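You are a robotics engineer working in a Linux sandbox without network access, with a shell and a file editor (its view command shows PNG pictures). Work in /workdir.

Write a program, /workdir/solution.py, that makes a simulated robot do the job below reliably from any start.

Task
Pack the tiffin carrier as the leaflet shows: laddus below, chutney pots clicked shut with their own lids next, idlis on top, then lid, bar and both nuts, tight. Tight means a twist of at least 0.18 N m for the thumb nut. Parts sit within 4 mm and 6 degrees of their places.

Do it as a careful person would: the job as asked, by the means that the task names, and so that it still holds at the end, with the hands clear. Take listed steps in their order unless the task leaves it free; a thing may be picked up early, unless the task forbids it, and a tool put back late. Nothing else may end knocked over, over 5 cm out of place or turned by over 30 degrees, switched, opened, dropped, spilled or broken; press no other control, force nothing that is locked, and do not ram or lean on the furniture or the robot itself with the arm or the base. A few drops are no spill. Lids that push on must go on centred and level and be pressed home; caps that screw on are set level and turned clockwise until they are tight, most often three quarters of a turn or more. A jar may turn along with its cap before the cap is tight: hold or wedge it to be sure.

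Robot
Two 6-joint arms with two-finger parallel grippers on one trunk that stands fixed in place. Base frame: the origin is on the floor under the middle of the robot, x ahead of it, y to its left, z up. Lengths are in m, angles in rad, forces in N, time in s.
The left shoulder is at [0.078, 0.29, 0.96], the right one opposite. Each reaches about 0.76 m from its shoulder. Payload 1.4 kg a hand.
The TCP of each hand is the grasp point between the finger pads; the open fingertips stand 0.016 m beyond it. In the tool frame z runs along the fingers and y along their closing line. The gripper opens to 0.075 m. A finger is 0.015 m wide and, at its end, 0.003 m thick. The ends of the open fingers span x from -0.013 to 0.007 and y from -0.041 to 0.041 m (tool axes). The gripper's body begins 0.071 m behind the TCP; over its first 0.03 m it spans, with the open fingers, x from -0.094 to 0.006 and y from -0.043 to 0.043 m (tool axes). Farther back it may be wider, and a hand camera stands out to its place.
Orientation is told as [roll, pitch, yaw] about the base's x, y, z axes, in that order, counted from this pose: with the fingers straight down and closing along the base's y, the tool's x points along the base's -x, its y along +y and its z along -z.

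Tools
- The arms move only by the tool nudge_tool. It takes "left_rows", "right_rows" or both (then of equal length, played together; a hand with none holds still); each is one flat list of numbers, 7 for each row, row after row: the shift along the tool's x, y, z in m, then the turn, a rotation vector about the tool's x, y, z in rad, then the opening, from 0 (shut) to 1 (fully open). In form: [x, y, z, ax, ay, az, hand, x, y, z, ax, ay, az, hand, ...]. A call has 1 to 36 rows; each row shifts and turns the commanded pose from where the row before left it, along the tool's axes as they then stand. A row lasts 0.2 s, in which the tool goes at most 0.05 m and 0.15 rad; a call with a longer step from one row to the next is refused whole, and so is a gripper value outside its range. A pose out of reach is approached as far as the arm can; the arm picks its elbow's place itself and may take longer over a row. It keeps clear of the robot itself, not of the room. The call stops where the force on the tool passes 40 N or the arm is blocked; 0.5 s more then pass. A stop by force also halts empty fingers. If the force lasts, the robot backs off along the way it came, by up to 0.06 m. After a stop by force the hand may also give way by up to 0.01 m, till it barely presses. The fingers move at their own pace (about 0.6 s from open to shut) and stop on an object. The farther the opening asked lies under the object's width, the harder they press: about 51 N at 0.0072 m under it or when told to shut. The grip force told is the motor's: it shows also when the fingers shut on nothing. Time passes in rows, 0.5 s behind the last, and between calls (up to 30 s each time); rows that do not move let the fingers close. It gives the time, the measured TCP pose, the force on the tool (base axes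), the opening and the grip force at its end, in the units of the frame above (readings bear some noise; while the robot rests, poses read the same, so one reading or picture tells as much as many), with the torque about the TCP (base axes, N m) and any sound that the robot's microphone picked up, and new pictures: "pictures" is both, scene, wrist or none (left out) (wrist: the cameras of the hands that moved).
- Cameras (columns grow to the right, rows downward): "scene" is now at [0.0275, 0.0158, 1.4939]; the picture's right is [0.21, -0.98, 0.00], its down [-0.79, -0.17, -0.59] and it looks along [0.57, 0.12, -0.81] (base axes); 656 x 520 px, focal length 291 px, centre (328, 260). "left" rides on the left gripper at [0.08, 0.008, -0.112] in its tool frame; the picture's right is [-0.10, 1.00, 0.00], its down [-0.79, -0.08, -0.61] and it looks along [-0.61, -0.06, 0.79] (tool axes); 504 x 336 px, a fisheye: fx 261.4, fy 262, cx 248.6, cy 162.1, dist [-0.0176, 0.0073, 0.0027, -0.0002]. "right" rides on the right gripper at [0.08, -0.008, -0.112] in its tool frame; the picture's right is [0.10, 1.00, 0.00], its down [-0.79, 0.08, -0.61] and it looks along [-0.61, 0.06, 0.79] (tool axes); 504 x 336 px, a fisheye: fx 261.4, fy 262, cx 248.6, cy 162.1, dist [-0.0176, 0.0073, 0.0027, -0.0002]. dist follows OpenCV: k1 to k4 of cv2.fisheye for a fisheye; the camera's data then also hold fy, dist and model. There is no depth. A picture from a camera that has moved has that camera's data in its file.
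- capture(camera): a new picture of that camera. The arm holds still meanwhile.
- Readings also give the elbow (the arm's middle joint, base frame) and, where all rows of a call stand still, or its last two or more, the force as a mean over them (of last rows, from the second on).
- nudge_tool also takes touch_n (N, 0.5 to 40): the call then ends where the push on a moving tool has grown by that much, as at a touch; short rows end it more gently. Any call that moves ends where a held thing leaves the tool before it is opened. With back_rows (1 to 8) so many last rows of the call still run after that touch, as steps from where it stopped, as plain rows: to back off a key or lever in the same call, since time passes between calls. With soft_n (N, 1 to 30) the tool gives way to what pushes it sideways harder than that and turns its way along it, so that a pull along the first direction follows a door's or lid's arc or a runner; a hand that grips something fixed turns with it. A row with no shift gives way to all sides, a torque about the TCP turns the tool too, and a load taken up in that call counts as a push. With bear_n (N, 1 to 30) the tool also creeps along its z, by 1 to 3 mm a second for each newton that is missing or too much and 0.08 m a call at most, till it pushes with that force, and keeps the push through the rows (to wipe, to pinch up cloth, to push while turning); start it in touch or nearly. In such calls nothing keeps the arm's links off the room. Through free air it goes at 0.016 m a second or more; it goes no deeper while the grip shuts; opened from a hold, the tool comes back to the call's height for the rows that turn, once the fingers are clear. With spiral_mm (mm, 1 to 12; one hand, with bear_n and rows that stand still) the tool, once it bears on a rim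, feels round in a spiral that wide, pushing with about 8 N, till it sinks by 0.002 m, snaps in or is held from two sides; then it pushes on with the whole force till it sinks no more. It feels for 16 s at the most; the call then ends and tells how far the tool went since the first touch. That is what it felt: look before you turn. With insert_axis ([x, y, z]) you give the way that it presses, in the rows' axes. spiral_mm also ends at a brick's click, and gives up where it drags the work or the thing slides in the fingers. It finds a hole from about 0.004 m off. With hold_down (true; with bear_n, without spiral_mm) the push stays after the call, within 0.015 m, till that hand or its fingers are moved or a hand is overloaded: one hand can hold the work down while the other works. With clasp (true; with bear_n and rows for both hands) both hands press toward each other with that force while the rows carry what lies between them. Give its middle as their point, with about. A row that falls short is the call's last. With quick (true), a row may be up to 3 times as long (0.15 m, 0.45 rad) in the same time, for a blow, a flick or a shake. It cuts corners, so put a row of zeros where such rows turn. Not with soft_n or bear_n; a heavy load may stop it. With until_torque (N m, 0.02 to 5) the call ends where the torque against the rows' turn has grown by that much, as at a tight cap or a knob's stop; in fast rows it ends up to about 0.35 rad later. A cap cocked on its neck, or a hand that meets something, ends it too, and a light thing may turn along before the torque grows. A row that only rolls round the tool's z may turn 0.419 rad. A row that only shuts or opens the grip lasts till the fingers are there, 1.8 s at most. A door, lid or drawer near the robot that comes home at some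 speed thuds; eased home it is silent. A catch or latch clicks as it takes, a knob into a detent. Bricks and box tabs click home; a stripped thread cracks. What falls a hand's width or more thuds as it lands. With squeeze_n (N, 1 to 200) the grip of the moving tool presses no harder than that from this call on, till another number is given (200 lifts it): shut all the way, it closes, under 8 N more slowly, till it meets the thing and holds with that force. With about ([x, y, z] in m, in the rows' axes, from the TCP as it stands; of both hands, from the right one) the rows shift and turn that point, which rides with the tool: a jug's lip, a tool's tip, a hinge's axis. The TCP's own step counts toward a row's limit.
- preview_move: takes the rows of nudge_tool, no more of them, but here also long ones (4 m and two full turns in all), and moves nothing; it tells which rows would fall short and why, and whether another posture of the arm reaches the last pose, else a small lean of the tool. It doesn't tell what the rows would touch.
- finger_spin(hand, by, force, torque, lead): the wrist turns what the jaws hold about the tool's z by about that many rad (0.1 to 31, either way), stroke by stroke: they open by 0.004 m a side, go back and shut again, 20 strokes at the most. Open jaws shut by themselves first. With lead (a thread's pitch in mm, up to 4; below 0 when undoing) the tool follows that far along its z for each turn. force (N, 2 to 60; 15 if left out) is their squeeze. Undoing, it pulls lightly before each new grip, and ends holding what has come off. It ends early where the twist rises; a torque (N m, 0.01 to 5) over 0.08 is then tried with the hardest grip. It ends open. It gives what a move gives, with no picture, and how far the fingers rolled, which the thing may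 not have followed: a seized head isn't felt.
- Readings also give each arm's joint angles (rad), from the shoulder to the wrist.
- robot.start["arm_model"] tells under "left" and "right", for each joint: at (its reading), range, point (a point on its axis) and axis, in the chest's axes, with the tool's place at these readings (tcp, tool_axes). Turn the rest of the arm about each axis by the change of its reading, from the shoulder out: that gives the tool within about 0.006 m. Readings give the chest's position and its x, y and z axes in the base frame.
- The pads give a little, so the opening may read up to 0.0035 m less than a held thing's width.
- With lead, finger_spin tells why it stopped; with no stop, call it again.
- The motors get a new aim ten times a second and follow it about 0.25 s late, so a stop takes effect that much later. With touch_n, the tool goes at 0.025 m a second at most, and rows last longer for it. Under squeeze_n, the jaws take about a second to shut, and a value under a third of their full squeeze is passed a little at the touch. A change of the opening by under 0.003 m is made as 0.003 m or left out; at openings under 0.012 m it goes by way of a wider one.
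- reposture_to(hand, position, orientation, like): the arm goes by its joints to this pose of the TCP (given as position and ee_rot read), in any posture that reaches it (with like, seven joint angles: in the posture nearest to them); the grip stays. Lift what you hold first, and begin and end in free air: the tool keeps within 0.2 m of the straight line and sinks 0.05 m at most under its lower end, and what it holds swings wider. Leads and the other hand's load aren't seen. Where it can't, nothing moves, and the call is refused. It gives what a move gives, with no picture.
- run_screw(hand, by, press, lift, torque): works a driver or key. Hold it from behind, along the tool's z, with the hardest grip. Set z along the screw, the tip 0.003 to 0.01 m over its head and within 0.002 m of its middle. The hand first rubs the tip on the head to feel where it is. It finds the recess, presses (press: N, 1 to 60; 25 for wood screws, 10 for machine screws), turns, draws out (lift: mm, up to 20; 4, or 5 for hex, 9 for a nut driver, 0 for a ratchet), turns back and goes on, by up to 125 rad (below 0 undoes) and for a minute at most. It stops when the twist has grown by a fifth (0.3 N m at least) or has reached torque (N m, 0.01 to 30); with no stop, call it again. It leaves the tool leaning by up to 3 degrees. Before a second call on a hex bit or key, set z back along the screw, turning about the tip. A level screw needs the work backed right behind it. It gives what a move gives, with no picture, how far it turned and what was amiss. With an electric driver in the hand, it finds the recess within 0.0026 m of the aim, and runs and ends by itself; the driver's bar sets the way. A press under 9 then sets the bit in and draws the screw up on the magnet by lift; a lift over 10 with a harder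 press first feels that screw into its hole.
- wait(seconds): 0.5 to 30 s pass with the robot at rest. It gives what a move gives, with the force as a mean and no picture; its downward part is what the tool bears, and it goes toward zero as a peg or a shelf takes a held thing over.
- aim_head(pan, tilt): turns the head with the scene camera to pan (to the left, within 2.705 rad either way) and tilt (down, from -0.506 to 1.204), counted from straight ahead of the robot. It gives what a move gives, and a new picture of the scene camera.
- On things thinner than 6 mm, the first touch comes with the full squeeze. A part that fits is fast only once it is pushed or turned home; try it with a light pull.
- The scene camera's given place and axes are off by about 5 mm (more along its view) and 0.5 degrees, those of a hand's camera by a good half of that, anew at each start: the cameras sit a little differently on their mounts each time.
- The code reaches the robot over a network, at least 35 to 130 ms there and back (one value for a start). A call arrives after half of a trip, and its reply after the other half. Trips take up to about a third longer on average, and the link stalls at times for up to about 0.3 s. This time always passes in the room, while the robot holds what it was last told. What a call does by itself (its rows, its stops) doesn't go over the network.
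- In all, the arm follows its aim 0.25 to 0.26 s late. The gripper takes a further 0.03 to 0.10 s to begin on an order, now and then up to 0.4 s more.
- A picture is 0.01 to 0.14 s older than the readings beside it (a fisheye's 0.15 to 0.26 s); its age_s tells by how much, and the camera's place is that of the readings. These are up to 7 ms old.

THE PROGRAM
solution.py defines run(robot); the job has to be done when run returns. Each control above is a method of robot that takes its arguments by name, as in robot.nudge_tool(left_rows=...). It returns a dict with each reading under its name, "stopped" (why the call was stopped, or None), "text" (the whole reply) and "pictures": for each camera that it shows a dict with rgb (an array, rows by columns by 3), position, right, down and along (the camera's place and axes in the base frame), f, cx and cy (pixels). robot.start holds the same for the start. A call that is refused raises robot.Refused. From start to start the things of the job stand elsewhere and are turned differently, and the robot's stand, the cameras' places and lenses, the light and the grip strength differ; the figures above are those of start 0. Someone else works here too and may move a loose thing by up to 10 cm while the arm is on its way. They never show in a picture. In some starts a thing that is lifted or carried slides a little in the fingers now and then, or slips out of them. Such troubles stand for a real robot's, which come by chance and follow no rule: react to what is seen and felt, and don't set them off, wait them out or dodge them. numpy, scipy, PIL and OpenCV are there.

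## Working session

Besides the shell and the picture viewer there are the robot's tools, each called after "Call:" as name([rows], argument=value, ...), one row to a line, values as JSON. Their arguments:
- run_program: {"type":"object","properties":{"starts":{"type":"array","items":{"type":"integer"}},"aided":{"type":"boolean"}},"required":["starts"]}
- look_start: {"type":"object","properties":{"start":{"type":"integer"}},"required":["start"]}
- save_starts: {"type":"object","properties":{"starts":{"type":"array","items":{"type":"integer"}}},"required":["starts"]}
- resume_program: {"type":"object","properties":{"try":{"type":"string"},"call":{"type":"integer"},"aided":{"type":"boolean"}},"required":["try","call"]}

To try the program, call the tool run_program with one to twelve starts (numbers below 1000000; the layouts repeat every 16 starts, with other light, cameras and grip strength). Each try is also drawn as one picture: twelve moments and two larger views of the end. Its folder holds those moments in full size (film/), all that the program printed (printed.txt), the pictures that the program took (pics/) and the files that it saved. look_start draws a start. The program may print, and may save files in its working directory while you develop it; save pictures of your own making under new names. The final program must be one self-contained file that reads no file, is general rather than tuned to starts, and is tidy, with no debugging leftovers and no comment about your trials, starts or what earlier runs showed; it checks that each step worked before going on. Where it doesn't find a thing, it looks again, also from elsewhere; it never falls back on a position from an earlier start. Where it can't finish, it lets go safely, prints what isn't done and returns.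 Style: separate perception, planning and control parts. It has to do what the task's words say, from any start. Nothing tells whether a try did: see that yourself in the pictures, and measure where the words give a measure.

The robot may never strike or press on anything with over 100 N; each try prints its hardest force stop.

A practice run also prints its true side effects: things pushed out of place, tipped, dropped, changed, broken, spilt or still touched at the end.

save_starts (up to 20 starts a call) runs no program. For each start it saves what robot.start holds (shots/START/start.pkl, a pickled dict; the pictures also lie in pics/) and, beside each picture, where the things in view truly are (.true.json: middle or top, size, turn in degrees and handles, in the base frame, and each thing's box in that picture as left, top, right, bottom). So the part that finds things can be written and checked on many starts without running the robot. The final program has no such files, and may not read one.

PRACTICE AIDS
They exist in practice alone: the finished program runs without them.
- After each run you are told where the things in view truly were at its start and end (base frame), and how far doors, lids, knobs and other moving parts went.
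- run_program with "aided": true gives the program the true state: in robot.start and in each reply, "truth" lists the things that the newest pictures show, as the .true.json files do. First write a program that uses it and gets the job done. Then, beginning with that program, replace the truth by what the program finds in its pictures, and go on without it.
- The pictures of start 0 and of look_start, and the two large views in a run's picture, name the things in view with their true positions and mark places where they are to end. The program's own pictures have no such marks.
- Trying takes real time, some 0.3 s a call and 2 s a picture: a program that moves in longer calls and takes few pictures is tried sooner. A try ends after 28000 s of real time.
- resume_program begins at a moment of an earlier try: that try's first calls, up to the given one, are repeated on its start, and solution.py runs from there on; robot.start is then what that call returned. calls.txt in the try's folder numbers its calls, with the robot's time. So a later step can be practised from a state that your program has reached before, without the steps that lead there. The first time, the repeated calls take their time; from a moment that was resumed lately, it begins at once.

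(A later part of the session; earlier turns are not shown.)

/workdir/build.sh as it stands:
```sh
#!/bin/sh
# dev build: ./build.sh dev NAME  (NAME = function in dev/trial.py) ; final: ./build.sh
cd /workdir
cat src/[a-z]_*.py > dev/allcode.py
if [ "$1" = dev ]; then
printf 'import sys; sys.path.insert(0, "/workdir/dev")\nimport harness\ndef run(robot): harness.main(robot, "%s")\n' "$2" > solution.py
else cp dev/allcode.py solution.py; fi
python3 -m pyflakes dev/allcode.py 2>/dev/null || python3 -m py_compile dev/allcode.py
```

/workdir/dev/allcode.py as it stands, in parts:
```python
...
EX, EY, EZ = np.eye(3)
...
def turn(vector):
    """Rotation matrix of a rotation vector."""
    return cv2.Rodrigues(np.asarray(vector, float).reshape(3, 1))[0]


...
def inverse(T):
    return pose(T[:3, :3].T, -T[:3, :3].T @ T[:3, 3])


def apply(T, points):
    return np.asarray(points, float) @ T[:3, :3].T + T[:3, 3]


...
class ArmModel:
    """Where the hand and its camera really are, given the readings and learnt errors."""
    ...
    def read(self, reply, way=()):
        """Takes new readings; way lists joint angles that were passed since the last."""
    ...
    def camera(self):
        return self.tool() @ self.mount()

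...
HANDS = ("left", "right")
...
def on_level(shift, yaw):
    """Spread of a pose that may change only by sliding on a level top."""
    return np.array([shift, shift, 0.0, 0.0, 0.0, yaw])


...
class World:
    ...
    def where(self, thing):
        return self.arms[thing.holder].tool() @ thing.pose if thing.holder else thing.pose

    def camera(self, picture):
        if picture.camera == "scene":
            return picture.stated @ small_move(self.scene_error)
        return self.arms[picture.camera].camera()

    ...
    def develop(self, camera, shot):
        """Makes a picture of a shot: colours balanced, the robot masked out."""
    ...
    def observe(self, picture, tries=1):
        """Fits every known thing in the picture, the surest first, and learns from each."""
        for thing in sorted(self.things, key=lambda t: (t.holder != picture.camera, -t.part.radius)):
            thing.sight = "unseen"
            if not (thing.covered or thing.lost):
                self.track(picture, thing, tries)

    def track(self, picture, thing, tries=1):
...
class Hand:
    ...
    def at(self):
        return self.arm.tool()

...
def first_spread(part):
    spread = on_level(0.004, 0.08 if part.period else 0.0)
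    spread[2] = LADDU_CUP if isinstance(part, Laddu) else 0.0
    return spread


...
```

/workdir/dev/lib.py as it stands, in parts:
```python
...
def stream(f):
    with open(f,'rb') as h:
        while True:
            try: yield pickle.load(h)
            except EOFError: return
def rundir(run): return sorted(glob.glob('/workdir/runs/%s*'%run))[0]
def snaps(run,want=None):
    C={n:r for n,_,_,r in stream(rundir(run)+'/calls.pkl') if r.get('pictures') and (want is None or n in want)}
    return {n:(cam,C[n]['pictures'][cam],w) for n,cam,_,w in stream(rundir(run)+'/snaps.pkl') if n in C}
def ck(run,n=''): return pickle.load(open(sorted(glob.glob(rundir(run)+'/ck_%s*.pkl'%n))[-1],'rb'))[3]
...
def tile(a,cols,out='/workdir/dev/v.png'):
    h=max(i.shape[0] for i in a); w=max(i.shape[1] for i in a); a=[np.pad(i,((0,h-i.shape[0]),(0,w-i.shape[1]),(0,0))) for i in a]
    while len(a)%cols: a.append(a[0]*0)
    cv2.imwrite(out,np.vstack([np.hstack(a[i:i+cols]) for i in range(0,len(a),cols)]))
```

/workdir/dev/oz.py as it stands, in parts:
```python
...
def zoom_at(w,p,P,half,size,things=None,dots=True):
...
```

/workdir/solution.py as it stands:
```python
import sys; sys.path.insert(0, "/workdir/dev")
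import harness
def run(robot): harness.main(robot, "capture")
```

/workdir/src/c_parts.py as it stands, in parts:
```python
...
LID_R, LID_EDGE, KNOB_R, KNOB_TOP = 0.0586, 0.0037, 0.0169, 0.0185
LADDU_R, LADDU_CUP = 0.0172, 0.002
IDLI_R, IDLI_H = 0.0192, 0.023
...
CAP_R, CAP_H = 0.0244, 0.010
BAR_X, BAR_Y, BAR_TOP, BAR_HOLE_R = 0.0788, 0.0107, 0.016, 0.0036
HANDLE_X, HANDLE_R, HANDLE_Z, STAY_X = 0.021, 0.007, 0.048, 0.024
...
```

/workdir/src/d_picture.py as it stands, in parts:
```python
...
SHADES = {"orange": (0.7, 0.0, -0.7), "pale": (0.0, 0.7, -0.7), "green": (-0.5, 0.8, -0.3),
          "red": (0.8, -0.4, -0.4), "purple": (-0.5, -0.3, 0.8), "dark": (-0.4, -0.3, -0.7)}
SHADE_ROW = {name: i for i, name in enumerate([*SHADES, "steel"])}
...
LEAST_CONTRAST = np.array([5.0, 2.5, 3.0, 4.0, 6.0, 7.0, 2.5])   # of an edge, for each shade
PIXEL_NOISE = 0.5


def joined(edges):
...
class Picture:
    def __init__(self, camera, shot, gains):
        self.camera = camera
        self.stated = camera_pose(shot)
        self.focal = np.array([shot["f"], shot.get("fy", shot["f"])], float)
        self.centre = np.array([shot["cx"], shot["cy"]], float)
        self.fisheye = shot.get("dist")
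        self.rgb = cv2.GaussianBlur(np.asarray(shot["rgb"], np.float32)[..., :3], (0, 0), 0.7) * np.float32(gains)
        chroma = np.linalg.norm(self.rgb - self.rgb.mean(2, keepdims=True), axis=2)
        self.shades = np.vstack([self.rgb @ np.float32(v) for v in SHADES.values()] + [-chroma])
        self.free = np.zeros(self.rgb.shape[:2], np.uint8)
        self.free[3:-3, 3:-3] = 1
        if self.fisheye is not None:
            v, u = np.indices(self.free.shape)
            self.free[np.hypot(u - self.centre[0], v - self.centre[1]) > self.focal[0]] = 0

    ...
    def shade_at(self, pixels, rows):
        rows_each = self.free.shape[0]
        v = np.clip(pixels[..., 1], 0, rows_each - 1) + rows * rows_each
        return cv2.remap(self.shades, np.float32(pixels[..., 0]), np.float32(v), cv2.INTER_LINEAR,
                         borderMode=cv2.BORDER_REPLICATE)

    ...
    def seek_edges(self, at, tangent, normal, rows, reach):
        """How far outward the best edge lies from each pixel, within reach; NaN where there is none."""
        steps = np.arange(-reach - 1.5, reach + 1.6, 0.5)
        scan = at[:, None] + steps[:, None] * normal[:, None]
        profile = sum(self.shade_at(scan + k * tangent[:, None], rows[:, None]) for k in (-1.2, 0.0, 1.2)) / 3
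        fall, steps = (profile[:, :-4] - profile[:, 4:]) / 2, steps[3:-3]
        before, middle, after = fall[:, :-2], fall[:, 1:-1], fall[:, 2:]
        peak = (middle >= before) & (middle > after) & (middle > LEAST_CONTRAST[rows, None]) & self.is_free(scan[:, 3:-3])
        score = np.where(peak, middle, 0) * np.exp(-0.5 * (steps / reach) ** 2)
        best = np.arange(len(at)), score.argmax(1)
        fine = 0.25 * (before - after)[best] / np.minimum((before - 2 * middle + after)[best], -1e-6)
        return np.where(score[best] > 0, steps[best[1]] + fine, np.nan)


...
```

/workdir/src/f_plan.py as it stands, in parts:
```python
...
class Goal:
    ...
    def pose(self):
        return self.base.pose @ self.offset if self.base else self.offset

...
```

```bash
cd /workdir && cat src/h_job.py src/i_steps.py dev/harness.py dev/trial.py dev/lib.py dev/ov.py dev/oz.py dev/q.py dev/q2.py; ls runs
```

```text
# =====================================================================================
# The job.
# =====================================================================================

PARKED = {"left": (0.14, 0.48, 0.99, 0.0, 0.0, 0.9), "right": (0.21, -0.30, 1.0, 0.0, 0.0, 0.0)}
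PARTS = {"left": [(Tin(), 3), (Lid(), 1)],
         "right": [(Laddu(), 4), (Idli(), 4), (Cap("red"), 1), (Cap("green"), 1), (Pot("red"), 1), (Pot("green"), 1),
                   (Bar(), 1), (Nut(), 2)]}


def first_spread(part):
    spread = on_level(0.004, 0.08 if part.period else 0.0)
    spread[2] = LADDU_CUP if isinstance(part, Laddu) else 0.0
    return spread


class Job:
    def __init__(self, robot):
        self.robot = robot
        self.world = World(robot.start)
        self.planner = Planner(self.world)
        self.hands = {name: Hand(robot, self.world, self.planner, name) for name in HANDS}
        self.trays, self.frame, self.seat_votes = {}, None, {}

    # ---- looking round ----

    def park(self, hand):
        hand.go(hand_pose(PARKED[hand.name]))

    def overview(self, pan=0.1, tilt=0.98):
        reply = self.robot.aim_head(pan=pan, tilt=tilt)
        self.hands["left"].take_readings(reply)
        picture = self.world.develop("scene", reply["pictures"]["scene"])
        self.world.observe(picture, 3)
        return picture

    def find_layout(self):
        world = self.world
        for hand in self.hands.values():
            self.park(hand)
        for pan, tilt in ((0.1, 0.98), (0.35, 0.9), (-0.2, 0.9), (0.1, 1.15)):
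            picture = self.overview(pan, tilt)
            for T in world.find_trays(picture):
                if all(gap(T, tray.pose)[0] > 0.2 for tray in world.all(Tray)):
                    world.track(picture, world.add(Tray(), T, on_level(0.01, 0.04)), 3)
            if len(world.all(Tray)) == 2:
                self.trays = dict(zip(HANDS, sorted(world.all(Tray), key=lambda tray: -tray.pose[1, 3])))
                middle = np.mean([tray.pose[:3, 3] for tray in self.trays.values()], 0)
                for T in world.find(picture, Frame(), middle, 0.24, TABLE_Z):
                    if world.ground(T[:3, 3]) == TABLE_Z:
                        self.frame = world.add(Frame(), T, on_level(0.005, 0.1))
                        self.frame.packed = True
                        world.track(picture, self.frame)
                        self.planner.unknown_top = TABLE_Z + TRAY_FLOOR + HANDLE_Z + HANDLE_R
                        return
        raise Setback("the trays and the frame were not found")

    def stock(self, side):
        return [thing for thing in self.world.things if any(thing.part is part for part, _ in PARTS[side])]

    def missing(self, side, credit=0):
        counts = [(part, count - sum(t.part is part and t.credit >= credit for t in self.world.things))
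                  for part, count in PARTS[side]]
        return [(part, count) for part, count in counts if count > 0]

    def take_stock(self, picture, side):
        world = self.world
        for thing in self.stock(side):
            if thing.credit <= 0 or thing.sight == "missed" and thing.credit < 3:
                world.remove(thing)
        for part, count in self.missing(side):
            for T in world.find(picture, part, self.trays[side].pose[:3, 3], 0.2):
                if count > 0 and world.is_vacant(part, T):
                    world.track(picture, world.add(part, T, first_spread(part)))
                    count -= 1
        for tin in world.all(Tin):
            if tin.sight == "seen":
                self.seat_votes[tin] = self.seat_votes.get(tin, 0.0) + world.seat_evidence(picture, tin)

    def tour(self, hand, point, distances, count, tries=2):
        """Yields pictures of a point from several sides."""
        for view in self.planner.viewpoints(hand.name, point, distances, count, hand.opening):
            if hand.arm.slack(view) > 0.03:
                try:
                    hand.go(view)
                except Setback:
                    continue
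                yield hand.look(tries)

    def calibrate(self, side):
        """Fixes an arm's errors by the edges of its tray, till several views in a row agree."""
        hand, tray = self.hands[side], self.trays[side]
        before = self.world.state()
        for _ in range(3):
            agreed = 0
            for count in (1, 4):
                for _ in self.tour(hand, tray.pose[:3, 3] - 0.08 * EX, (0.29, 0.38), count, 3):
                    agreed += 1 if tray.sight == "seen" and tray.share > 0.65 else -1
            if agreed >= 3:
                return
            self.world.restore(before)
        raise Setback(f"the {side} hand's camera does not show its tray where it should")

    def survey(self, side):
        """Looks at a tray from many sides: this finds its parts and calibrates the arm further."""
        hand, tray = self.hands[side], self.trays[side]
        self.calibrate(side)
        for offset, count in ((0.01, 4), (0.08, 2), (-0.03, 3), (0.1, 3), (0.03, 4)):
            for picture in self.tour(hand, tray.pose[:3, 3] + offset * EX, (0.22, 0.33), count):
                self.take_stock(picture, side)
            if not self.missing(side, credit=2):
                break
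        if self.missing(side, credit=1):
            raise Setback("not found: " + ", ".join(part.name for part, _ in self.missing(side, credit=1)))
        list(self.tour(hand, self.frame.pose[:3, 3] + 0.04 * EZ, (0.26, 0.38), 2, 3))
        self.park(hand)
ROUGH, FAIR, EXACT = (Tolerance(*limits) for limits in ((0.0018, 0.002, 0.03, 0.03), (0.0009, 0.0012, 0.025, 0.02),
                                                        (0.00035, 0.0012, 0.02, 0.005)))
TIN_STEP = TIN_H - TIN_FOOT
FOOD_RING = 0.032


class Packer(Job):
    def table_edge(self, y):
        """How far ahead the table begins."""
        world, picture = self.world, self.overview()
        first_tray = min(tray.pose[0, 3] for tray in self.trays.values()) - TRAY_HALF_X
        places, wood, free = world.top_view(picture, "wood", np.array([first_tray - 0.04, y, TABLE_Z]), 0.09)
        wooden = wood.sum(1) > 0.8 * free.sum(1) + 10
        return places[wooden.argmax(), 0, 0] + 0.01 if wooden.any() else first_tray

    def work_spot(self):
        """Where both arms reach over the frame."""
        y = max(apply(self.trays["right"].pose, [-0.13, TRAY_HALF_Y, 0])[1] + 0.085, -0.06)
        spot = np.array([max(self.table_edge(y) + 0.07, 0.27), y, TABLE_Z])
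        return flat_pose(*spot, bearing(spot - self.world.arms["right"].kin.shoulder) - np.pi / 2)

    def pick(self, hand, thing, hold):
        world, part = self.world, thing.part
        hand.opening = part.width + part.spare
        hand.go(shifted(thing.pose @ hold, EZ * HOVER))
        hand.look()
        if thing.sight == "missed":
            raise Setback(f"the {thing} is not where it was")
        hand.straight(shifted(thing.pose @ hold, EZ * 0.001))
        hand.settle(thing.pose @ hold, FAIR, tries=6)
        hand.look()
        hand.shut_on(thing, hold)
        hand.rise(0.02)
        hand.look(2)

    def move_frame(self):
        frame, goal = self.frame, Goal(None, self.work_spot(), 0.02)
        choices = [(*self.planner.best_hold(name, frame, [goal]), hand) for name, hand in self.hands.items()]
        _, hold, _, hand = max(choices, key=lambda choice: choice[0])
        self.pick(hand, frame, hold)
        goal = self.planner.best_turn(hand.name, frame, goal)
        hand.go(hand.bringing(goal.above(0.015)), 0.016)
        hand.look(2)
        hand.straight(hand.bringing(goal.above(-0.002)), 0.004, free=False)
        hand.let_go()
        self.world.set_down(frame, TABLE_Z)
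        hand.rise(0.05)
        hand.look(2)
        return hand

    def sort_tins(self):
        tins = sorted(self.world.all(Tin), key=lambda tin: -self.seat_votes.get(tin, 0.0))
        for tin in tins:
            tin.part = PotTin() if tin is tins[0] else DividedTin()

    def rod_goal(self, part, z):
        return Goal(self.frame, pose(p=EZ * z), ROD_TOP - part.hole - z + 0.012)

    def fetch(self, hand, kind, goals):
        loose = [thing for thing in self.world.all(kind) if not thing.packed]
        choices = [(*self.planner.best_hold(hand.name, thing, goals), thing) for thing in loose]
        _, hold, goal, thing = max(choices, key=lambda choice: choice[0])
        self.pick(hand, thing, hold)
        return thing, self.planner.best_turn(hand.name, thing, goal)
"""Dev only: logs calls, snapshots the world at each picture, checkpoints the job for resume_program."""
import pickle, time, glob, os, traceback, builtins
import allcode
from allcode import *
np.set_printoptions(precision=1, suppress=True, linewidth=220)
STD = ('clock', 'left_', 'right_', 'chest', 'head pan', 'stops so', 'left joints allow', 'right joints allow', 'taken')
class Proxy:
    def __init__(s, robot): s._r = robot; s.start = robot.start; s.Refused = robot.Refused; s.n = 0; s.clock = robot.start['clock']; s.log = open('calls.pkl', 'wb'); s.truth = {}; s.job = None
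    def __reduce__(s): return (str, ('robot',))
    def __getattr__(s, name):
        def call(**kw):
            r = getattr(s._r, name)(**kw); s.n += 1; s.clock = r.get('clock', s.clock)
            if r.get('truth'): s.truth = r['truth']
            ex = [l for l in r['text'].split('\n') if not l.startswith(STD)]
            if ex or r.get('stopped'): say('   >>', name, r.get('stopped'), ex)
            pickle.dump((s.n, name, kw, r), s.log); s.log.flush()
            return r
        return call
R = None; VERBOSE = dict(move=True, look=True)
def say(*a): print('[%d]' % R.n, *a, file=LOG, flush=True)
def tell(*a): say(*a); print('[%d]' % R.n, *a)
def mm(v): return np.round(np.asarray(v) * 1e3, 1)
def instrument():
    snaps = open('snaps.pkl', 'wb'); moves = open('moves.pkl', 'wb')
    develop, observe = World.develop, World.observe
    def develop2(w, cam, shot):
        pickle.dump((R.n, cam, None, w), snaps); snaps.flush(); return develop(w, cam, shot)
    def observe2(w, p, tries=1):
        c0 = w.camera(p); before = {t: t.pose for t in w.things}; observe(w, p, tries); d = move_of(inverse(c0) @ w.camera(p))
        def one(t):
            g = gap(before[t], t.pose)
            return '%s%s%.0f%s' % (t.part.name[:3] + ('C' if isinstance(t.part, Cap) else ''), {'seen': ':', 'missed': '!'}[t.sight], t.share * 100, '(%.1f,%.1f)' % (g[0] * 1e3, np.degrees(g[1])) if g[0] > .0007 or t.holder else '')
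        if VERBOSE['look']: say('look', p.camera[0], 'cam %.1fmm %.2fdeg' % (np.linalg.norm(d[:3]) * 1e3, np.degrees(np.linalg.norm(d[3:]))), ' '.join(one(t) for t in w.things if t.sight != 'unseen'))
    World.develop, World.observe = develop2, observe2
    fj, pulse, settle = Hand.follow_joints, Hand.pulse, Hand.settle
    def fj2(h, way, free=True):
        q0, st = h.arm.q, h.friction.state.copy(); fj(h, way, free); k = h.arm.kin; e = h.arm.q - way[-1]; T = k.tool(way[-1]); A = k.tool(h.arm.q)
        pickle.dump((R.n, 'follow', h.name, way, h.arm.q, st, h.friction.state.copy(), str(h.held)), moves); moves.flush()
        if VERBOSE['move']: say('  move', h.name[0], len(way), mm(h.at[:3, 3]).round(), 'err', mm(A[:3, 3] - T[:3, 3]), '%.1fdeg' % np.degrees(gap(A, T)[1]), 'dq', mm(e).round(), 'bend %.2f' % (h.arm.q[2] + k.zero[2] + np.pi / 2), 'F', h.reply[h.name + '_ft_force'], 'w', mm(h.width))
    def pulse2(h, step, learn=True):
        q0, st = h.arm.q, h.friction.stick.copy(); pulse(h, step, learn)
        pickle.dump((R.n, 'pulse', h.name, q0, step, h.arm.q, st, h.friction.state.copy(), str(h.held)), moves); moves.flush()
        if VERBOSE['move']: say('     pulse', mm(step), 'got', mm(h.arm.q - q0))
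    def settle2(h, goal, tol, point=np.zeros(3), tries=12):
        n = R.n; e0 = tol.error(h.at, goal, point) * tol.limits; ok = settle(h, goal, tol, point, tries)
        say('  settle', ok, R.n - n, 'pulses', mm(e0), '->', mm(tol.error(h.at, goal, point) * tol.limits)); return ok
    Hand.follow_joints, Hand.pulse, Hand.settle = fj2, pulse2, settle2
def checkpoint(job, tag):
    pickle.dump((R.n, R.clock, tag, job), open('ck_%04d.pkl' % R.n, 'wb')); say('CHECKPOINT', tag)
def restore(robot):
    for f in sorted(glob.glob('/workdir/runs/*/ck_*.pkl'), reverse=True):
        try: n, clock, tag, job = pickle.load(open(f, 'rb'))
        except Exception: continue
        if abs(clock - robot.start['clock']) < 0.25 and all(np.abs(a.q - np.array(robot.start[h + '_joint angles'])[JOINT_SLOTS]).max() < 0.004 for h, a in job.world.arms.items()):
            job.robot = robot
            for h in job.hands.values(): h.robot = robot
            robot.n = n; print('restored', f, tag); return job, tag
    raise SystemExit('no checkpoint')
def main(robot, name):
    global R, LOG
    LOG = open('log.txt', 'w'); pickle.dump(robot.start, open('start.pkl', 'wb'))
    R = Proxy(robot); instrument(); t = time.time()
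    import trial
    try:
        job, tag = restore(R) if robot.start['clock'] > 0 else (Packer(R), None)
        getattr(trial, name)(job, tag)
    except Exception: traceback.print_exc(file=LOG); LOG.flush(); print(traceback.format_exc()[-500:])
    print('calls', R.n, 'clock', R.clock, 'real %.0f' % (time.time() - t), 'cpu %.0f' % time.process_time())
from harness import *
import harness
def show(job):
    for t in job.world.things: say('  ', t, mm(job.world.where(t)[:3, 3]), '%.1f' % np.degrees(yaw_of(t.pose)), '%.2f' % job.seat_votes.get(t, 0))
    for a in job.world.arms.values(): say(a.hand, *mm(a.errors).reshape(6, 6))
def rel(job, thing, goal): return mm(move_of(inverse(goal.pose) @ job.world.where(thing)))
def first(job, tag):
    w = job.world
    if tag is None:
        job.find_layout(); job.survey('right'); job.survey('left'); job.planner.unknown_top = TABLE_Z; job.sort_tins()
        show(job); checkpoint(job, 'surveyed')
    if tag in (None, 'surveyed'):
        h = job.move_frame(); tell('frame', mm(job.frame.pose[:3, 3]), np.degrees(yaw_of(job.frame.pose)))
        for h in sorted(job.hands.values(), key=lambda x: x is not h):
            list(job.tour(h, job.frame.pose[:3, 3] + .12 * EZ, (.17, .26), 3)); job.park(h)
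        checkpoint(job, 'frame')
    h = job.hands['left']
    tin, goal = job.fetch(h, DividedTin, [job.rod_goal(Tin(), PLATE_H)])
    h.go(h.bringing(goal.above(goal.lift)), .02); h.look(2); say(rel(job, tin, goal))
    job.cur = tin, goal; checkpoint(job, 'hover')
    for k in range(3):
        h.settle(h.bringing(goal.above(goal.lift - .009)), EXACT, apply(tin.pose, EZ * tin.part.hole), 20); h.look(); say(rel(job, tin, goal))
    checkpoint(job, 'aligned')

def capture(job, tag):
    w = job.world; h, o = job.hands['left'], job.hands['right']; tin, goal = job.cur; pt = apply(tin.pose, EZ * tin.part.hole)
    top = ROD_TOP - tin.part.hole - PLATE_H
    ears = lambda: mm(apply(inverse(job.frame.pose) @ w.where(tin), [[s * ROD_X, 0, tin.part.hole] for s in (1, -1)]) - apply(goal.offset, [[s * ROD_X, 0, ROD_TOP - PLATE_H] for s in (1, -1)])).ravel()
    h.straight(h.bringing(goal.above(top + .008)))
    o.opening = MAX_OPENING
    o.go(job.planner.lookout('right', apply(job.frame.pose, grid([-ROD_X, ROD_X], [0], ROD_TOP + np.array([.002, .007])))))
    o.look(); h.look(); say('ears', ears())
    tol = Tolerance(.0004, .0015, .04, .006)
    for off in ((0, 0), (.001, 0), (0, .001), (-.002, 0), (0, -.002), (.003, 0)):
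        g = goal.moved(pose(p=[*off, 0]))
        h.straight(h.bringing(g.above(top + .004))); 
        h.settle(h.bringing(g.above(top + .003)), tol, pt, 10); o.look(); h.settle(h.bringing(g.above(top + .003)), tol, pt, 6); a = ears(); F = job.frame.pose
        h.dip(.012, pt); o.look(2); tell(off, 'before', a, 'after', ears(), 'frame', mm(move_of(inverse(F) @ job.frame.pose)))
        h.dip(-.012, pt)
import glob, pickle, sys, time
sys.path.insert(0,'/workdir/dev')
from allcode import *
import allcode
def stream(f):
    with open(f,'rb') as h:
        while True:
            try: yield pickle.load(h)
            except EOFError: return
def rundir(run): return sorted(glob.glob('/workdir/runs/%s*'%run))[0]
def snaps(run,want=None):
    C={n:r for n,_,_,r in stream(rundir(run)+'/calls.pkl') if r.get('pictures') and (want is None or n in want)}
    return {n:(cam,C[n]['pictures'][cam],w) for n,cam,_,w in stream(rundir(run)+'/snaps.pkl') if n in C}
def ck(run,n=''): return pickle.load(open(sorted(glob.glob(rundir(run)+'/ck_%s*.pkl'%n))[-1],'rb'))[3]
np.set_printoptions(precision=2,suppress=True,linewidth=220)
def overlay(w,pic,sc=2,things=None,rot=True):
    im=cv2.resize((255*(np.clip(pic.rgb[...,::-1],0,255)/255.)**.75).astype(np.uint8),None,fx=sc,fy=sc,interpolation=cv2.INTER_CUBIC)
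    e=cv2.resize(pic.free,None,fx=sc,fy=sc,interpolation=cv2.INTER_NEAREST); im[cv2.morphologyEx(e,cv2.MORPH_GRADIENT,np.ones((2,2),np.uint8))>0]=(255,200,0)
    for t in things or w.things:
        if t.lost or t.covered: continue
        T=w.where(t); sh=w.shown(pic,t.part,T,[t])
        if not sh.any(): continue
        T=inverse(w.camera(pic))@T; X,D,O,rows=(a[sh] for a in joined(t.part.outline(inverse(T)[:3,3])))
        at,ta,n=pic.project_edges(apply(T,X),D@T[:3,:3].T,O@T[:3,:3].T); off=pic.seek_edges(at,ta,n,rows,2.0)
        for a,o,f in zip(at,off,pic.is_free(at)):
            if f: cv2.circle(im,tuple(np.round(((a+.5)*sc-.5)*16).astype(int)),int(8+2*sc),(0,255,0) if abs(o)<.8 else (0,0,255),-1,cv2.LINE_AA,shift=4)
    return cv2.rotate(im,cv2.ROTATE_180) if rot and pic.camera!='scene' else im
def tile(a,cols,out='/workdir/dev/v.png'):
    h=max(i.shape[0] for i in a); w=max(i.shape[1] for i in a); a=[np.pad(i,((0,h-i.shape[0]),(0,w-i.shape[1]),(0,0))) for i in a]
    while len(a)%cols: a.append(a[0]*0)
    cv2.imwrite(out,np.vstack([np.hstack(a[i:i+cols]) for i in range(0,len(a),cols)]))
# usage: ov.py scale cols run:call ...   overlay of the belief after the look
exec(open('/workdir/dev/lib.py').read())
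ims=[]
for spec in sys.argv[3:]:
    run,*ns=spec.split(':'); ns=list(map(int,ns)); S=snaps(run,ns)
    for n in ns:
        cam,shot,w=S[n]; p=w.develop(cam,shot); w.observe(p,2); im=overlay(w,p,2)
        im=cv2.resize(im,(int(504*float(sys.argv[1])),int(336*float(sys.argv[1]))),interpolation=cv2.INTER_AREA); cv2.putText(im,'%s %d'%(run,n),(5,18),0,.55,(0,255,255),2); ims.append(im)
tile(ims,int(sys.argv[2]))
# usage: oz.py cols half(mm at the point) size run:call,call:what   zoom on rod tips (raw left, overlay dots)
exec(open('/workdir/dev/lib.py').read())
def zoom_at(w,p,P,half,size,things=None,dots=True):
    C=inverse(w.camera(p)); c=p.pixel(apply(C,P)); h=half*p.focal[0]/np.linalg.norm(apply(C,P)); s=size/(2*h)
    im=(255*(np.clip(p.rgb[...,::-1],0,255)/255.)**.7).astype(np.uint8)
    im=cv2.warpAffine(im,np.array([[s,0,size/2-s*c[0]],[0,s,size/2-s*c[1]]]),(size,size),flags=cv2.INTER_CUBIC)
    for t in (things or w.things) if dots else []:
        if t.covered: continue
        T=w.where(t); sh=w.shown(p,t.part,T,[t]); T=C@T; X=joined(t.part.outline(inverse(T)[:3,3]))[0][sh]
        for a in p.pixel(apply(T,X)): cv2.circle(im,tuple(np.round(((a-c)*s+size/2)*16).astype(int)),20,(0,255,255) if isinstance(t.part,Frame) else (0,255,0),-1,cv2.LINE_AA,shift=4)
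    return cv2.rotate(im,cv2.ROTATE_180) if p.camera!='scene' else im
if __name__=='__main__':
  ims=[]
  for spec in sys.argv[4:]:
    run,*ns=spec.split(':'); ns=list(map(int,ns)); S=snaps(run,ns)
    for n in ns:
        cam,shot,w=S[n]; p=w.develop(cam,shot); w.observe(p,2)
        for s in (1,-1):
            im=zoom_at(w,p,apply(w.all(Frame)[0].pose,[s*ROD_X,0,ROD_TOP-.004]),float(sys.argv[2])/1e3,int(sys.argv[3])); cv2.putText(im,'%d'%n,(5,18),0,.55,(0,255,255),2); ims.append(im)
  tile(ims,int(sys.argv[1]))
exec(open('/workdir/dev/lib.py').read())
rec=[]
for run in ('013_start0','013_start1','013_start6','013_start11'):
  for n,(cam,shot,w) in snaps(run).items():
    if cam=='scene' or n<16: continue
    p=w.develop(cam,shot); w.observe(p,1); raw=cv2.GaussianBlur(np.asarray(shot['rgb'],np.float32),(0,0),.7).mean(2)
    for t in w.things:
        if t.sight!='seen': continue
        T=w.where(t); sh=w.shown(p,t.part,T,[t]); T=inverse(w.camera(p))@T
        E=t.part.outline(inverse(T)[:3,3]); idx=np.concatenate([np.full(len(e[0]),i) for i,e in enumerate(E)])[sh]
        X,D,O,rows=(a[sh] for a in joined(E)); R=T[:3,:3]
        at,ta,nn=p.project_edges(apply(T,X),D@R.T,O@R.T); off=p.seek_edges(at,ta,nn,rows,2.5); ok=p.is_free(at)&~np.isnan(off)
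        e=at+np.nan_to_num(off)[:,None]*nn; li,lo=raw[p.index(e-2.5*nn)],raw[p.index(e+2.5*nn)]
        eye=inverse(T)[:3,3]; facing=(O*unit(eye-X)).sum(1); scale=p.focal[0]/np.linalg.norm(apply(T,X),axis=1)/1e3
        for k in np.flatnonzero(ok): rec.append((type(t.part).__name__.replace('Divided','').replace('PotTin','Tin'),run,cam,idx[k],off[k],li[k],lo[k],facing[k],scale[k]))
pickle.dump(rec,open('/tmp/rec.pkl','wb'))
import pickle,numpy as np
rec=pickle.load(open('/tmp/rec.pkl','rb')); K=np.array([r[0] for r in rec]); A=np.array([r[3:] for r in rec],float)
def tab(name,m,x,edges):
    print(name,' '.join('%s:%.2f(%d)'%(a,np.median(A[m&(x>=a)&(x<b),1]),(m&(x>=a)&(x<b)).sum()) for a,b in zip(edges,edges[1:]) if (m&(x>=a)&(x<b)).sum()>30))
for k,m in (('plate',(K=='Frame')&(A[:,0]<2)),('tinrim',(K=='Tin')&(A[:,0]<2)),('lidrim',(K=='Lid')&(A[:,0]<2)),('tray',K=='Tray'),('idli',K=='Idli'),('laddu',K=='Laddu'),('cap',K=='Cap'),('pot',K=='Pot'),('bar',(K=='Bar')&(A[:,0]<4))):
    tab(k+' dL',m,A[:,2]-A[:,3],[-200,-80,-40,-15,15,40,80,200]); tab('    Lin',m,A[:,2],[0,60,100,140,180,220,245,256]); tab('    facing',m,A[:,4],[-1,-.5,-.2,.2,.5,1])
for k in ('Frame','Tin','Lid','Bar','Nut'):
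    print(k,' '.join('%d:%.2f(%d)'%(i,np.median(A[(K==k)&(A[:,0]==i),1]),((K==k)&(A[:,0]==i)).sum()) for i in np.unique(A[K==k,0])))
002_start1
003_start1
004_start1
005_start1
006_start0
007_start0
007_start6
008_start6
009_start6
010_start6
011_start1
011_start11
011_start6
012_start11
013_start0
013_start1
013_start11
013_start6
014_start0
015_start0
```

```bash
cd /workdir && ls runs/013_start0 runs/013_start0/pics | head -40; ls shots shots/0 shots/0/pics start0/pics pics; cat shots/0/pics/*scene*.true.json | head -c 3500
```

```text
runs/013_start0:
calls.pkl
calls.txt
ck_0057.pkl
ck_0088.pkl
ck_0100.pkl
ck_0120.pkl
film
film.png
log.txt
moves.pkl
pics
printed.txt
snaps.pkl
solution.py
start.pkl

runs/013_start0/pics:
000_left.json
000_left.png
000_right.json
000_right.png
000_scene.json
000_scene.png
006_scene.json
006_scene.png
009_right.json
009_right.png
011_right.json
011_right.png
014_right.json
014_right.png
019_right.json
019_right.png
023_right.json
023_right.png
026_right.json
026_right.png
029_right.json
029_right.png
pics:

shots:
0
1
10
11
12
13
14
15
2
3
4
5
6
7
8
9

shots/0:
pics
start.pkl

shots/0/pics:
000_left.json
000_left.png
000_left.true.json
000_right.json
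000_right.png
000_right.true.json
000_scene.json
000_scene.png
000_scene.true.json

start0/pics:
000_left.json
000_left.png
000_right.json
000_right.png
000_scene.json
000_scene.png
{"time_s": 0.0, "things": [{"name": "tiffin frame", "centre": [0.545, 0.167, 0.831], "size": [0.158, 0.12, 0.181], "yaw": -90.0, "tilt": 0, "foot_top_z": [0.74, 0.921], "box": [292, 225, 342, 276]}, {"name": "divided tin", "centre": [0.475, 0.415, 0.768], "size": [0.155, 0.117, 0.048], "yaw": -49.0, "tilt": 0, "foot_top_z": [0.744, 0.792], "box": [204, 241, 255, 280]}, {"name": "pot tin", "centre": [0.625, 0.561, 0.768], "size": [0.155, 0.117, 0.048], "yaw": -39.0, "tilt": 0, "foot_top_z": [0.744, 0.792], "box": [202, 219, 228, 236]}, {"name": "divided tin", "centre": [0.627, 0.417, 0.768], "size": [0.155, 0.117, 0.048], "yaw": -47.0, "tilt": 0, "foot_top_z": [0.744, 0.792], "box": [225, 207, 269, 242]}, {"name": "tiffin lid", "centre": [0.473, 0.559, 0.753], "size": [0.155, 0.116, 0.019], "yaw": -41.0, "tilt": 0, "foot_top_z": [0.744, 0.763], "box": [166, 243, 214, 273]}, {"name": "laddu", "centre": [0.437, -0.033, 0.763], "size": [0.035, 0.035, 0.035], "yaw": -95.0, "tilt": 0, "foot_top_z": [0.746, 0.781], "box": [371, 293, 375, 304]}, {"name": "idli", "centre": [0.51, -0.04, 0.755], "size": [0.038, 0.038, 0.023], "yaw": -95.0, "tilt": 0, "foot_top_z": [0.744, 0.767]}, {"name": "laddu", "centre": [0.431, -0.105, 0.763], "size": [0.035, 0.035, 0.035], "yaw": -95.0, "tilt": 0, "foot_top_z": [0.746, 0.781]}, {"name": "idli", "centre": [0.503, -0.111, 0.755], "size": [0.038, 0.038, 0.023], "yaw": -95.0, "tilt": 0, "foot_top_z": [0.744, 0.767]}, {"name": "laddu", "centre": [0.424, -0.176, 0.763], "size": [0.035, 0.035, 0.035], "yaw": -95.0, "tilt": 0, "foot_top_z": [0.746, 0.781], "box": [431, 306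, 436, 318]}, {"name": "idli", "centre": [0.497, -0.183, 0.755], "size": [0.038, 0.038, 0.023], "yaw": -95.0, "tilt": 0, "foot_top_z": [0.744, 0.767], "box": [429, 285, 438, 298]}, {"name": "laddu", "centre": [0.418, -0.248, 0.763], "size": [0.035, 0.035, 0.035], "yaw": -95.0, "tilt": 0, "foot_top_z": [0.746, 0.781], "box": [449, 313, 463, 326]}, {"name": "idli", "centre": [0.49, -0.255, 0.755], "size": [0.038, 0.038, 0.023], "yaw": -95.0, "tilt": 0, "foot_top_z": [0.744, 0.767], "box": [449, 291, 464, 304]}, {"name": "chutney pot", "centre": [0.583, -0.046, 0.757], "size": [0.043, 0.043, 0.027], "yaw": -95.0, "tilt": 0, "foot_top_z": [0.744, 0.771], "box": [378, 258, 393, 267]}, {"name": "chutney pot", "centre": [0.563, -0.261, 0.757], "size": [0.043, 0.043, 0.027], "yaw": -95.0, "tilt": 0, "foot_top_z": [0.744, 0.771]}, {"name": "carrying bar", "centre": [0.65, -0.11, 0.772], "size": [0.159, 0.022, 0.055], "yaw": -95.0, "tilt": 0, "foot_top_z": [0.744, 0.799]}]}
```

View /workdir/start0/pics/000_scene.png

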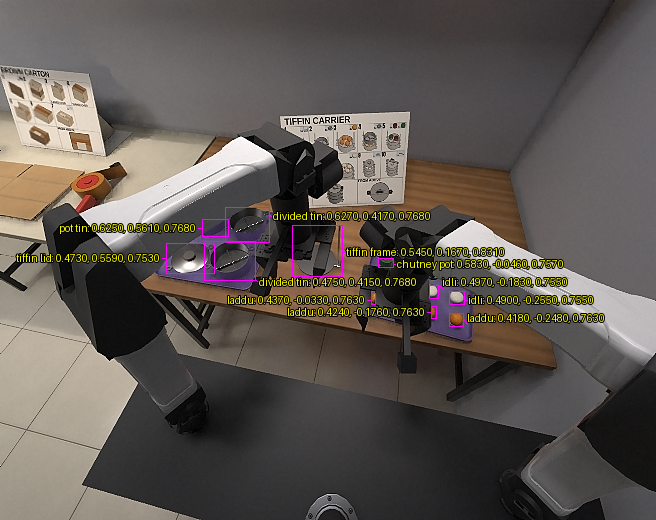

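```bash
cd /workdir && cat > dev/replay.py <<'EOF'
exec(open('/workdir/dev/lib.py').read())
import copy
NAMES={'frame':'tiffin frame','divided tin':'divided tin','pot tin':'pot tin','tin':'tin','lid':'tiffin lid','laddu':'laddu','idli':'idli','bar':'carrying bar'}
def truth_of(run,upto):
    T=[]
    for n,_,_,r in stream(rundir(run)+'/calls.pkl'):
        if n>upto: break
        t=r.get('truth') or []
        if isinstance(t,dict): t=t['things']
        for x in t:
            T=[y for y in T if not (y['name']==x['name'] and np.linalg.norm(np.subtract(y['centre'],x['centre']))<.02)]+[x]
    return T
def replay(run,n,passes=1):
    w=ck(run,'%04d'%n).world; S=snaps(run); shares={}
    for _ in range(passes):
        w.doubt[:]=0; w.doubt[:78,:78]=np.diag(np.r_[ArmModel.SPREAD,ArmModel.SPREAD,.005,.005,.008,[.01]*3]**2)
        for t in w.things: w.doubt[t.slot,t.slot]=np.diag((on_level(.01,.04) if isinstance(t.part,Tray) else first_spread(t.part))**2)
        w.gains={c:(np.ones(3),0) for c in w.slots}; shares={}
        for k,(cam,shot,s) in S.items():
            if k>n: break
            for h in HANDS: a,b=w.arms[h],s.arms[h]; a.q,a.side,a.opening=b.q,b.side,b.opening
            p=w.develop(cam,shot)
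            for t in sorted(w.things,key=lambda t:-t.part.radius):
                t.sight='unseen'
                P=w.doubt
                if k<16 and cam!='scene' and not isinstance(t.part,Tray): continue
                w.track(p,t,1)
                if t.sight!='unseen' and cam!='scene': shares.setdefault(type(t.part).__name__[-3:],[]).append(t.share)
    return w,shares
def compare(w,T):
    A,B,N=[],[],[]
    for t in w.things:
        c=min(T,key=lambda y:np.linalg.norm(np.subtract(y['centre'][:2],t.pose[:2,3])))
        if np.linalg.norm(np.subtract(c['centre'][:2],t.pose[:2,3]))<.015: A.append(t.pose[:2,3]);B.append(c['centre'][:2]);N.append(t)
    A,B=np.array(A),np.array(B); a,b=A-A.mean(0),B-B.mean(0); th=np.arctan2((a[:,0]*b[:,1]-a[:,1]*b[:,0]).sum(),(a*b).sum()); r=a@turn(EZ*th)[:2,:2].T-b
    return r*1e3,N
RUNS=(('013_start0',57),('013_start1',65),('013_start6',60),('013_start11',56))
def report(tag=''):
    allsh={}; out=[]
    for run,n in RUNS:
        w,sh=replay(run,n,2); r,N=compare(w,truth_of(run,n)); f=[i for i,t in enumerate(N) if isinstance(t.part,Frame)]
        out.append('%.2f fr%s'%(np.sqrt((r**2).mean()),r[f].round(1).ravel()))
        for k,v in sh.items(): allsh.setdefault(k,[]).extend(v)
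    print(tag,' | '.join(out)); print('    ',' '.join('%s %.0f'%(k,100*np.mean(v)) for k,v in allsh.items()))
if __name__=='__main__': report()
EOF
time python3 dev/replay.py; python3 dev/q2.py
```

```text
 0.77 fr[ 1.4 -1.2] | 0.83 fr[ 1.  -2.7] | 0.66 fr[2.7 0.4] | 0.47 fr[0.2 0.4]
     ray 98 ame 86 Cap 75 Pot 97 dli 97 ddu 94 Nut 87 Bar 87 Tin 81 Lid 79
plate dL -80:0.08(335) -40:0.32(908) -15:0.15(1034) 15:0.13(698) 40:0.39(372) 80:0.87(274)
    Lin 0:-0.02(285) 60:0.13(2106) 100:0.39(795) 140:0.71(225) 180:0.95(118) 220:1.08(49) 245:0.95(43)
    facing -1:0.37(1000) -0.5:0.60(713) -0.2:0.38(689) 0.2:0.07(591) 0.5:-0.37(628)
tinrim dL -200:-0.22(384) -80:-0.11(2384) -40:-0.06(1887) -15:0.04(1438) 15:0.15(421) 40:0.23(211) 80:0.26(207)
    Lin 0:-0.11(4349) 60:0.05(1874) 100:0.09(431) 140:0.28(131) 180:0.30(106) 220:0.16(37)
    facing -1:-0.03(2166) -0.5:-0.23(950) -0.2:-0.11(1249) 0.2:-0.00(988) 0.5:0.04(1579)
lidrim dL -80:0.41(241) -40:0.31(214) -15:0.24(150) 15:0.21(52)
    Lin 0:0.41(232) 60:0.29(348) 100:0.31(76)
    facing -1:0.53(200) -0.5:0.40(187) -0.2:0.01(207) 0.2:0.07(79)
tray dL -80:0.00(645) -40:0.07(1756) -15:0.11(1933) 15:0.47(981) 40:0.38(1053) 80:0.23(122)
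    Lin 0:0.04(897) 60:0.17(4619) 100:0.37(968)
    facing -1:0.07(2067) -0.5:-0.03(724) -0.2:0.16(1643) 0.2:0.36(1184) 0.5:0.57(880)
idli dL -40:1.60(43) -15:0.20(190) 15:-0.00(548) 40:-0.07(1562) 80:0.04(2709)
    Lin 0:1.32(39) 60:0.10(325) 100:-0.02(784) 140:-0.04(1512) 180:0.01(1697) 220:0.11(652) 245:0.00(48)
    facing -0.2:0.01(5057)
laddu dL -80:-0.38(98) -40:-0.54(581) -15:-0.52(2769) 15:-0.51(1271) 40:-0.49(424) 80:-0.52(73)
    Lin 0:-0.55(1407) 60:-0.53(2041) 100:-0.47(1476) 140:-0.52(292)
    facing -0.2:-0.51(5216)
cap dL -200:0.02(42) -80:0.05(469) -40:-0.16(486) -15:-0.21(1540) 15:-1.84(229) 40:-0.21(73)
    Lin 0:-0.03(716) 60:-0.22(1486) 100:-0.21(637)
    facing -1:-0.15(1099) -0.5:-0.20(671) -0.2:-1.00(235) 0.2:-1.74(325) 0.5:-0.02(509)
pot dL -200:0.00(204) -80:-0.20(2042) -40:-0.08(401) -15:0.18(126)
    Lin 0:-0.16(2667) 60:0.07(116)
    facing -1:-0.06(913) -0.5:0.03(533) -0.2:-0.25(166) 0.2:-0.37(444) 0.5:-0.29(728)
bar dL -80:-0.28(523) -40:-0.23(714) -15:-0.42(909) 15:-0.55(333) 40:-0.20(72)
    Lin 0:-0.38(1131) 60:-0.29(1226) 100:-0.21(187)
    facing -1:-0.28(975) -0.5:-0.31(188) -0.2:0.19(100) 0.2:-0.46(447) 0.5:-0.42(843)
Frame 0:0.22(1820) 1:0.28(1801) 2:0.07(262) 3:0.10(271) 4:-0.06(292) 5:-0.02(149) 6:0.12(146) 7:-0.92(49) 8:0.33(245) 9:0.03(270) 10:-0.11(243) 11:0.25(242) 12:-0.24(232) 13:-0.49(62)
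Tin 0:-0.02(3698) 1:-0.06(3234) 2:0.01(1494) 3:0.24(577) 4:-0.07(1939) 5:0.34(535)
Lid 0:0.37(395) 1:0.25(307) 2:0.33(84) 3:1.65(6) 4:0.18(373) 5:0.52(90)
Bar 0:-0.47(1021) 1:-0.27(938) 2:-0.18(359) 3:-0.23(235) 4:0.15(437) 5:0.13(296) 6:-0.25(24) 7:-0.19(8)
Nut 0:-0.11(593) 1:-0.24(155) 2:-0.33(282)
real	0m30.633s
user	0m55.372s
sys	0m0.841s
```

```bash
cd /workdir && cat > dev/t2.py <<'EOF'
__name__='x'
exec(open('/workdir/dev/oz.py').read())
ims=[]
for run in ('013_start0','013_start1','013_start6','013_start11'):
    best=[]
    for n,(cam,shot,w) in snaps(run).items():
        if cam=='scene' or n<16 or n>90: continue
        p=w.develop(cam,shot); f=w.all(Frame)[0]
        if f.holder: continue
        s=apply(inverse(w.camera(p)),f.pose[:3,3]); 
        if s[2]/np.linalg.norm(s)>.85: best.append((np.linalg.norm(s),n,p,w,f))
    for d,n,p,w,f in sorted(best,key=lambda b:b[0])[:2]:
        w.observe(p,2); im=zoom_at(w,p,f.pose[:3,3],.09,370,[f]); cv2.putText(im,'%s %d'%(run[9:],n),(5,18),0,.55,(0,255,255),2); ims.append(im)
tile(ims,4)
EOF
python3 dev/t2.py
```

```text
(no output)
```

View /workdir/dev/v.png

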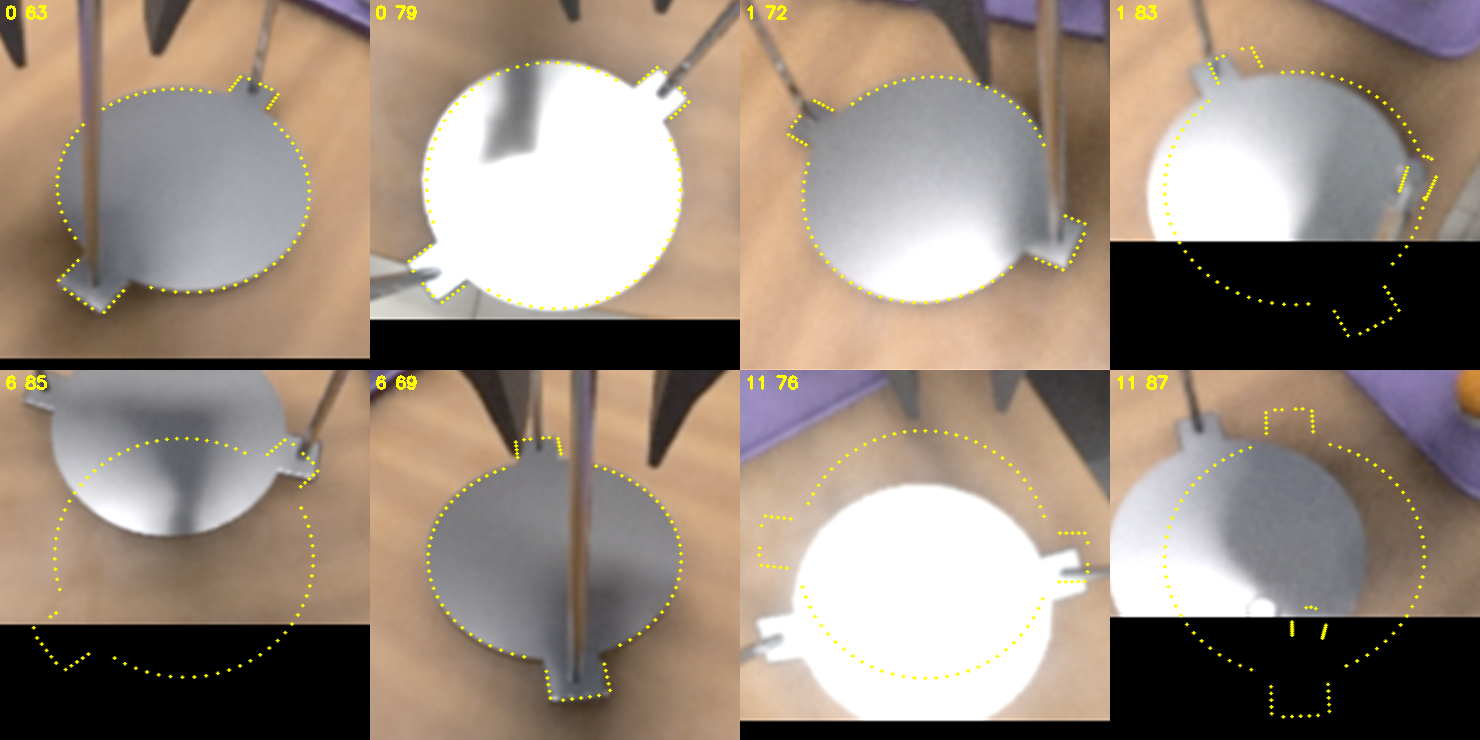

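```bash
cd /workdir && python3 - <<'EOF'
import re
s=open('src/d_picture.py').read()
s=s.replace("""        self.shades = np.vstack([self.rgb @ np.float32(v) for v in SHADES.values()] + [-chroma])
""","""        brightest = np.asarray(shot["rgb"], np.float32)[..., :3].mean(2)
        glare = np.log(cv2.GaussianBlur(brightest, (0, 0), 0.7) + 20) + GLARE[1] * np.clip((brightest - 235) / 20, 0, 1)
        self.shades = np.vstack([self.rgb @ np.float32(v) for v in SHADES.values()] + [-chroma, glare])
""")
s=s.replace("""        return np.where(score[best] > 0, steps[best[1]] + fine, np.nan)
""","""        offset = steps[best[1]] + fine
        inner, outer = self.shade_at(at[:, None] + (offset[:, None] + [-2.5, 2.5])[..., None] * normal[:, None], len(SHADE_ROW)).T
        return np.where(score[best] > 0, offset - GLARE[0] * (inner - outer), np.nan)
""")
s=s.replace("PIXEL_NOISE = 0.5\n","PIXEL_NOISE = 0.5\nGLARE = [0.6, 0.5]\n")
open('src/d_picture.py','w').write(s)
s=open('src/c_parts.py').read()
s=s.replace("LADDU_R, LADDU_CUP = 0.0172, 0.002","LADDU_R, LADDU_CUP = 0.0168, 0.002").replace("BAR_X, BAR_Y, BAR_TOP, BAR_HOLE_R = 0.0788, 0.0107","BAR_X, BAR_Y, BAR_TOP, BAR_HOLE_R = 0.0786, 0.0104")
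open('src/c_parts.py','w').write(s)
EOF
./build.sh dev capture; cat > dev/t3.py <<'EOF'
__name__='x'
exec(open('/workdir/dev/replay.py').read())
for g in eval(sys.argv[1]):
    allcode.GLARE[:]=g; report(str(g))
EOF
export OMP_NUM_THREADS=1 OPENBLAS_NUM_THREADS=1; (python3 dev/t3.py "[(0,0),(0.3,0.5),(0.6,1)]" > /tmp/a.txt &  python3 dev/t3.py "[(0.6,0.5),(0.9,0.5),(1.2,0.3)]" > /tmp/b.txt; wait); cat /tmp/a.txt /tmp/b.txt
```

```text
(0, 0) 0.72 fr[ 1.4 -1.3] | 0.82 fr[ 1.  -2.7] | 0.66 fr[2.7 0.2] | 0.46 fr[-0.1  0.8]
     ray 98 ame 86 Cap 75 Pot 98 dli 97 ddu 96 Nut 86 Bar 89 Tin 81 Lid 79
(0.3, 0.5) 0.65 fr[ 1.4 -1.4] | 0.81 fr[ 1.1 -2.8] | 0.69 fr[2.9 0.3] | 0.52 fr[0.1 0.6]
     ray 97 ame 87 Cap 74 Pot 98 dli 97 ddu 96 Nut 88 Bar 88 Tin 82 Lid 80
(0.6, 1) 0.56 fr[ 1.4 -1.4] | 0.83 fr[ 1.1 -3. ] | 0.83 fr[3.  0.2] | 0.48 fr[0.7 0. ]
     ray 97 ame 88 Cap 75 Pot 96 dli 95 ddu 96 Nut 87 Bar 86 Tin 81 Lid 83
(0.6, 0.5) 0.56 fr[ 1.4 -1.3] | 0.83 fr[ 1.1 -3. ] | 0.87 fr[3.  0.3] | 0.53 fr[0.6 0. ]
     ray 97 ame 88 Cap 76 Pot 96 dli 95 ddu 96 Nut 87 Bar 86 Tin 81 Lid 82
(0.9, 0.5) 0.60 fr[ 1.4 -1.3] | 0.84 fr[ 1.3 -3.2] | 0.87 fr[3.1 0.3] | 0.51 fr[ 0.9 -0.3]
     ray 97 ame 87 Cap 74 Pot 91 dli 94 ddu 95 Nut 82 Bar 84 Tin 81 Lid 83
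(1.2, 0.3) 0.65 fr[ 1.5 -1.3] | 0.88 fr[ 1.2 -3.1] | 0.93 fr[3.3 0.4] | 0.55 fr[0.5 1.1]
     ray 97 ame 86 Cap 72 Pot 80 dli 89 ddu 94 Nut 79 Bar 82 Tin 78 Lid 83
```

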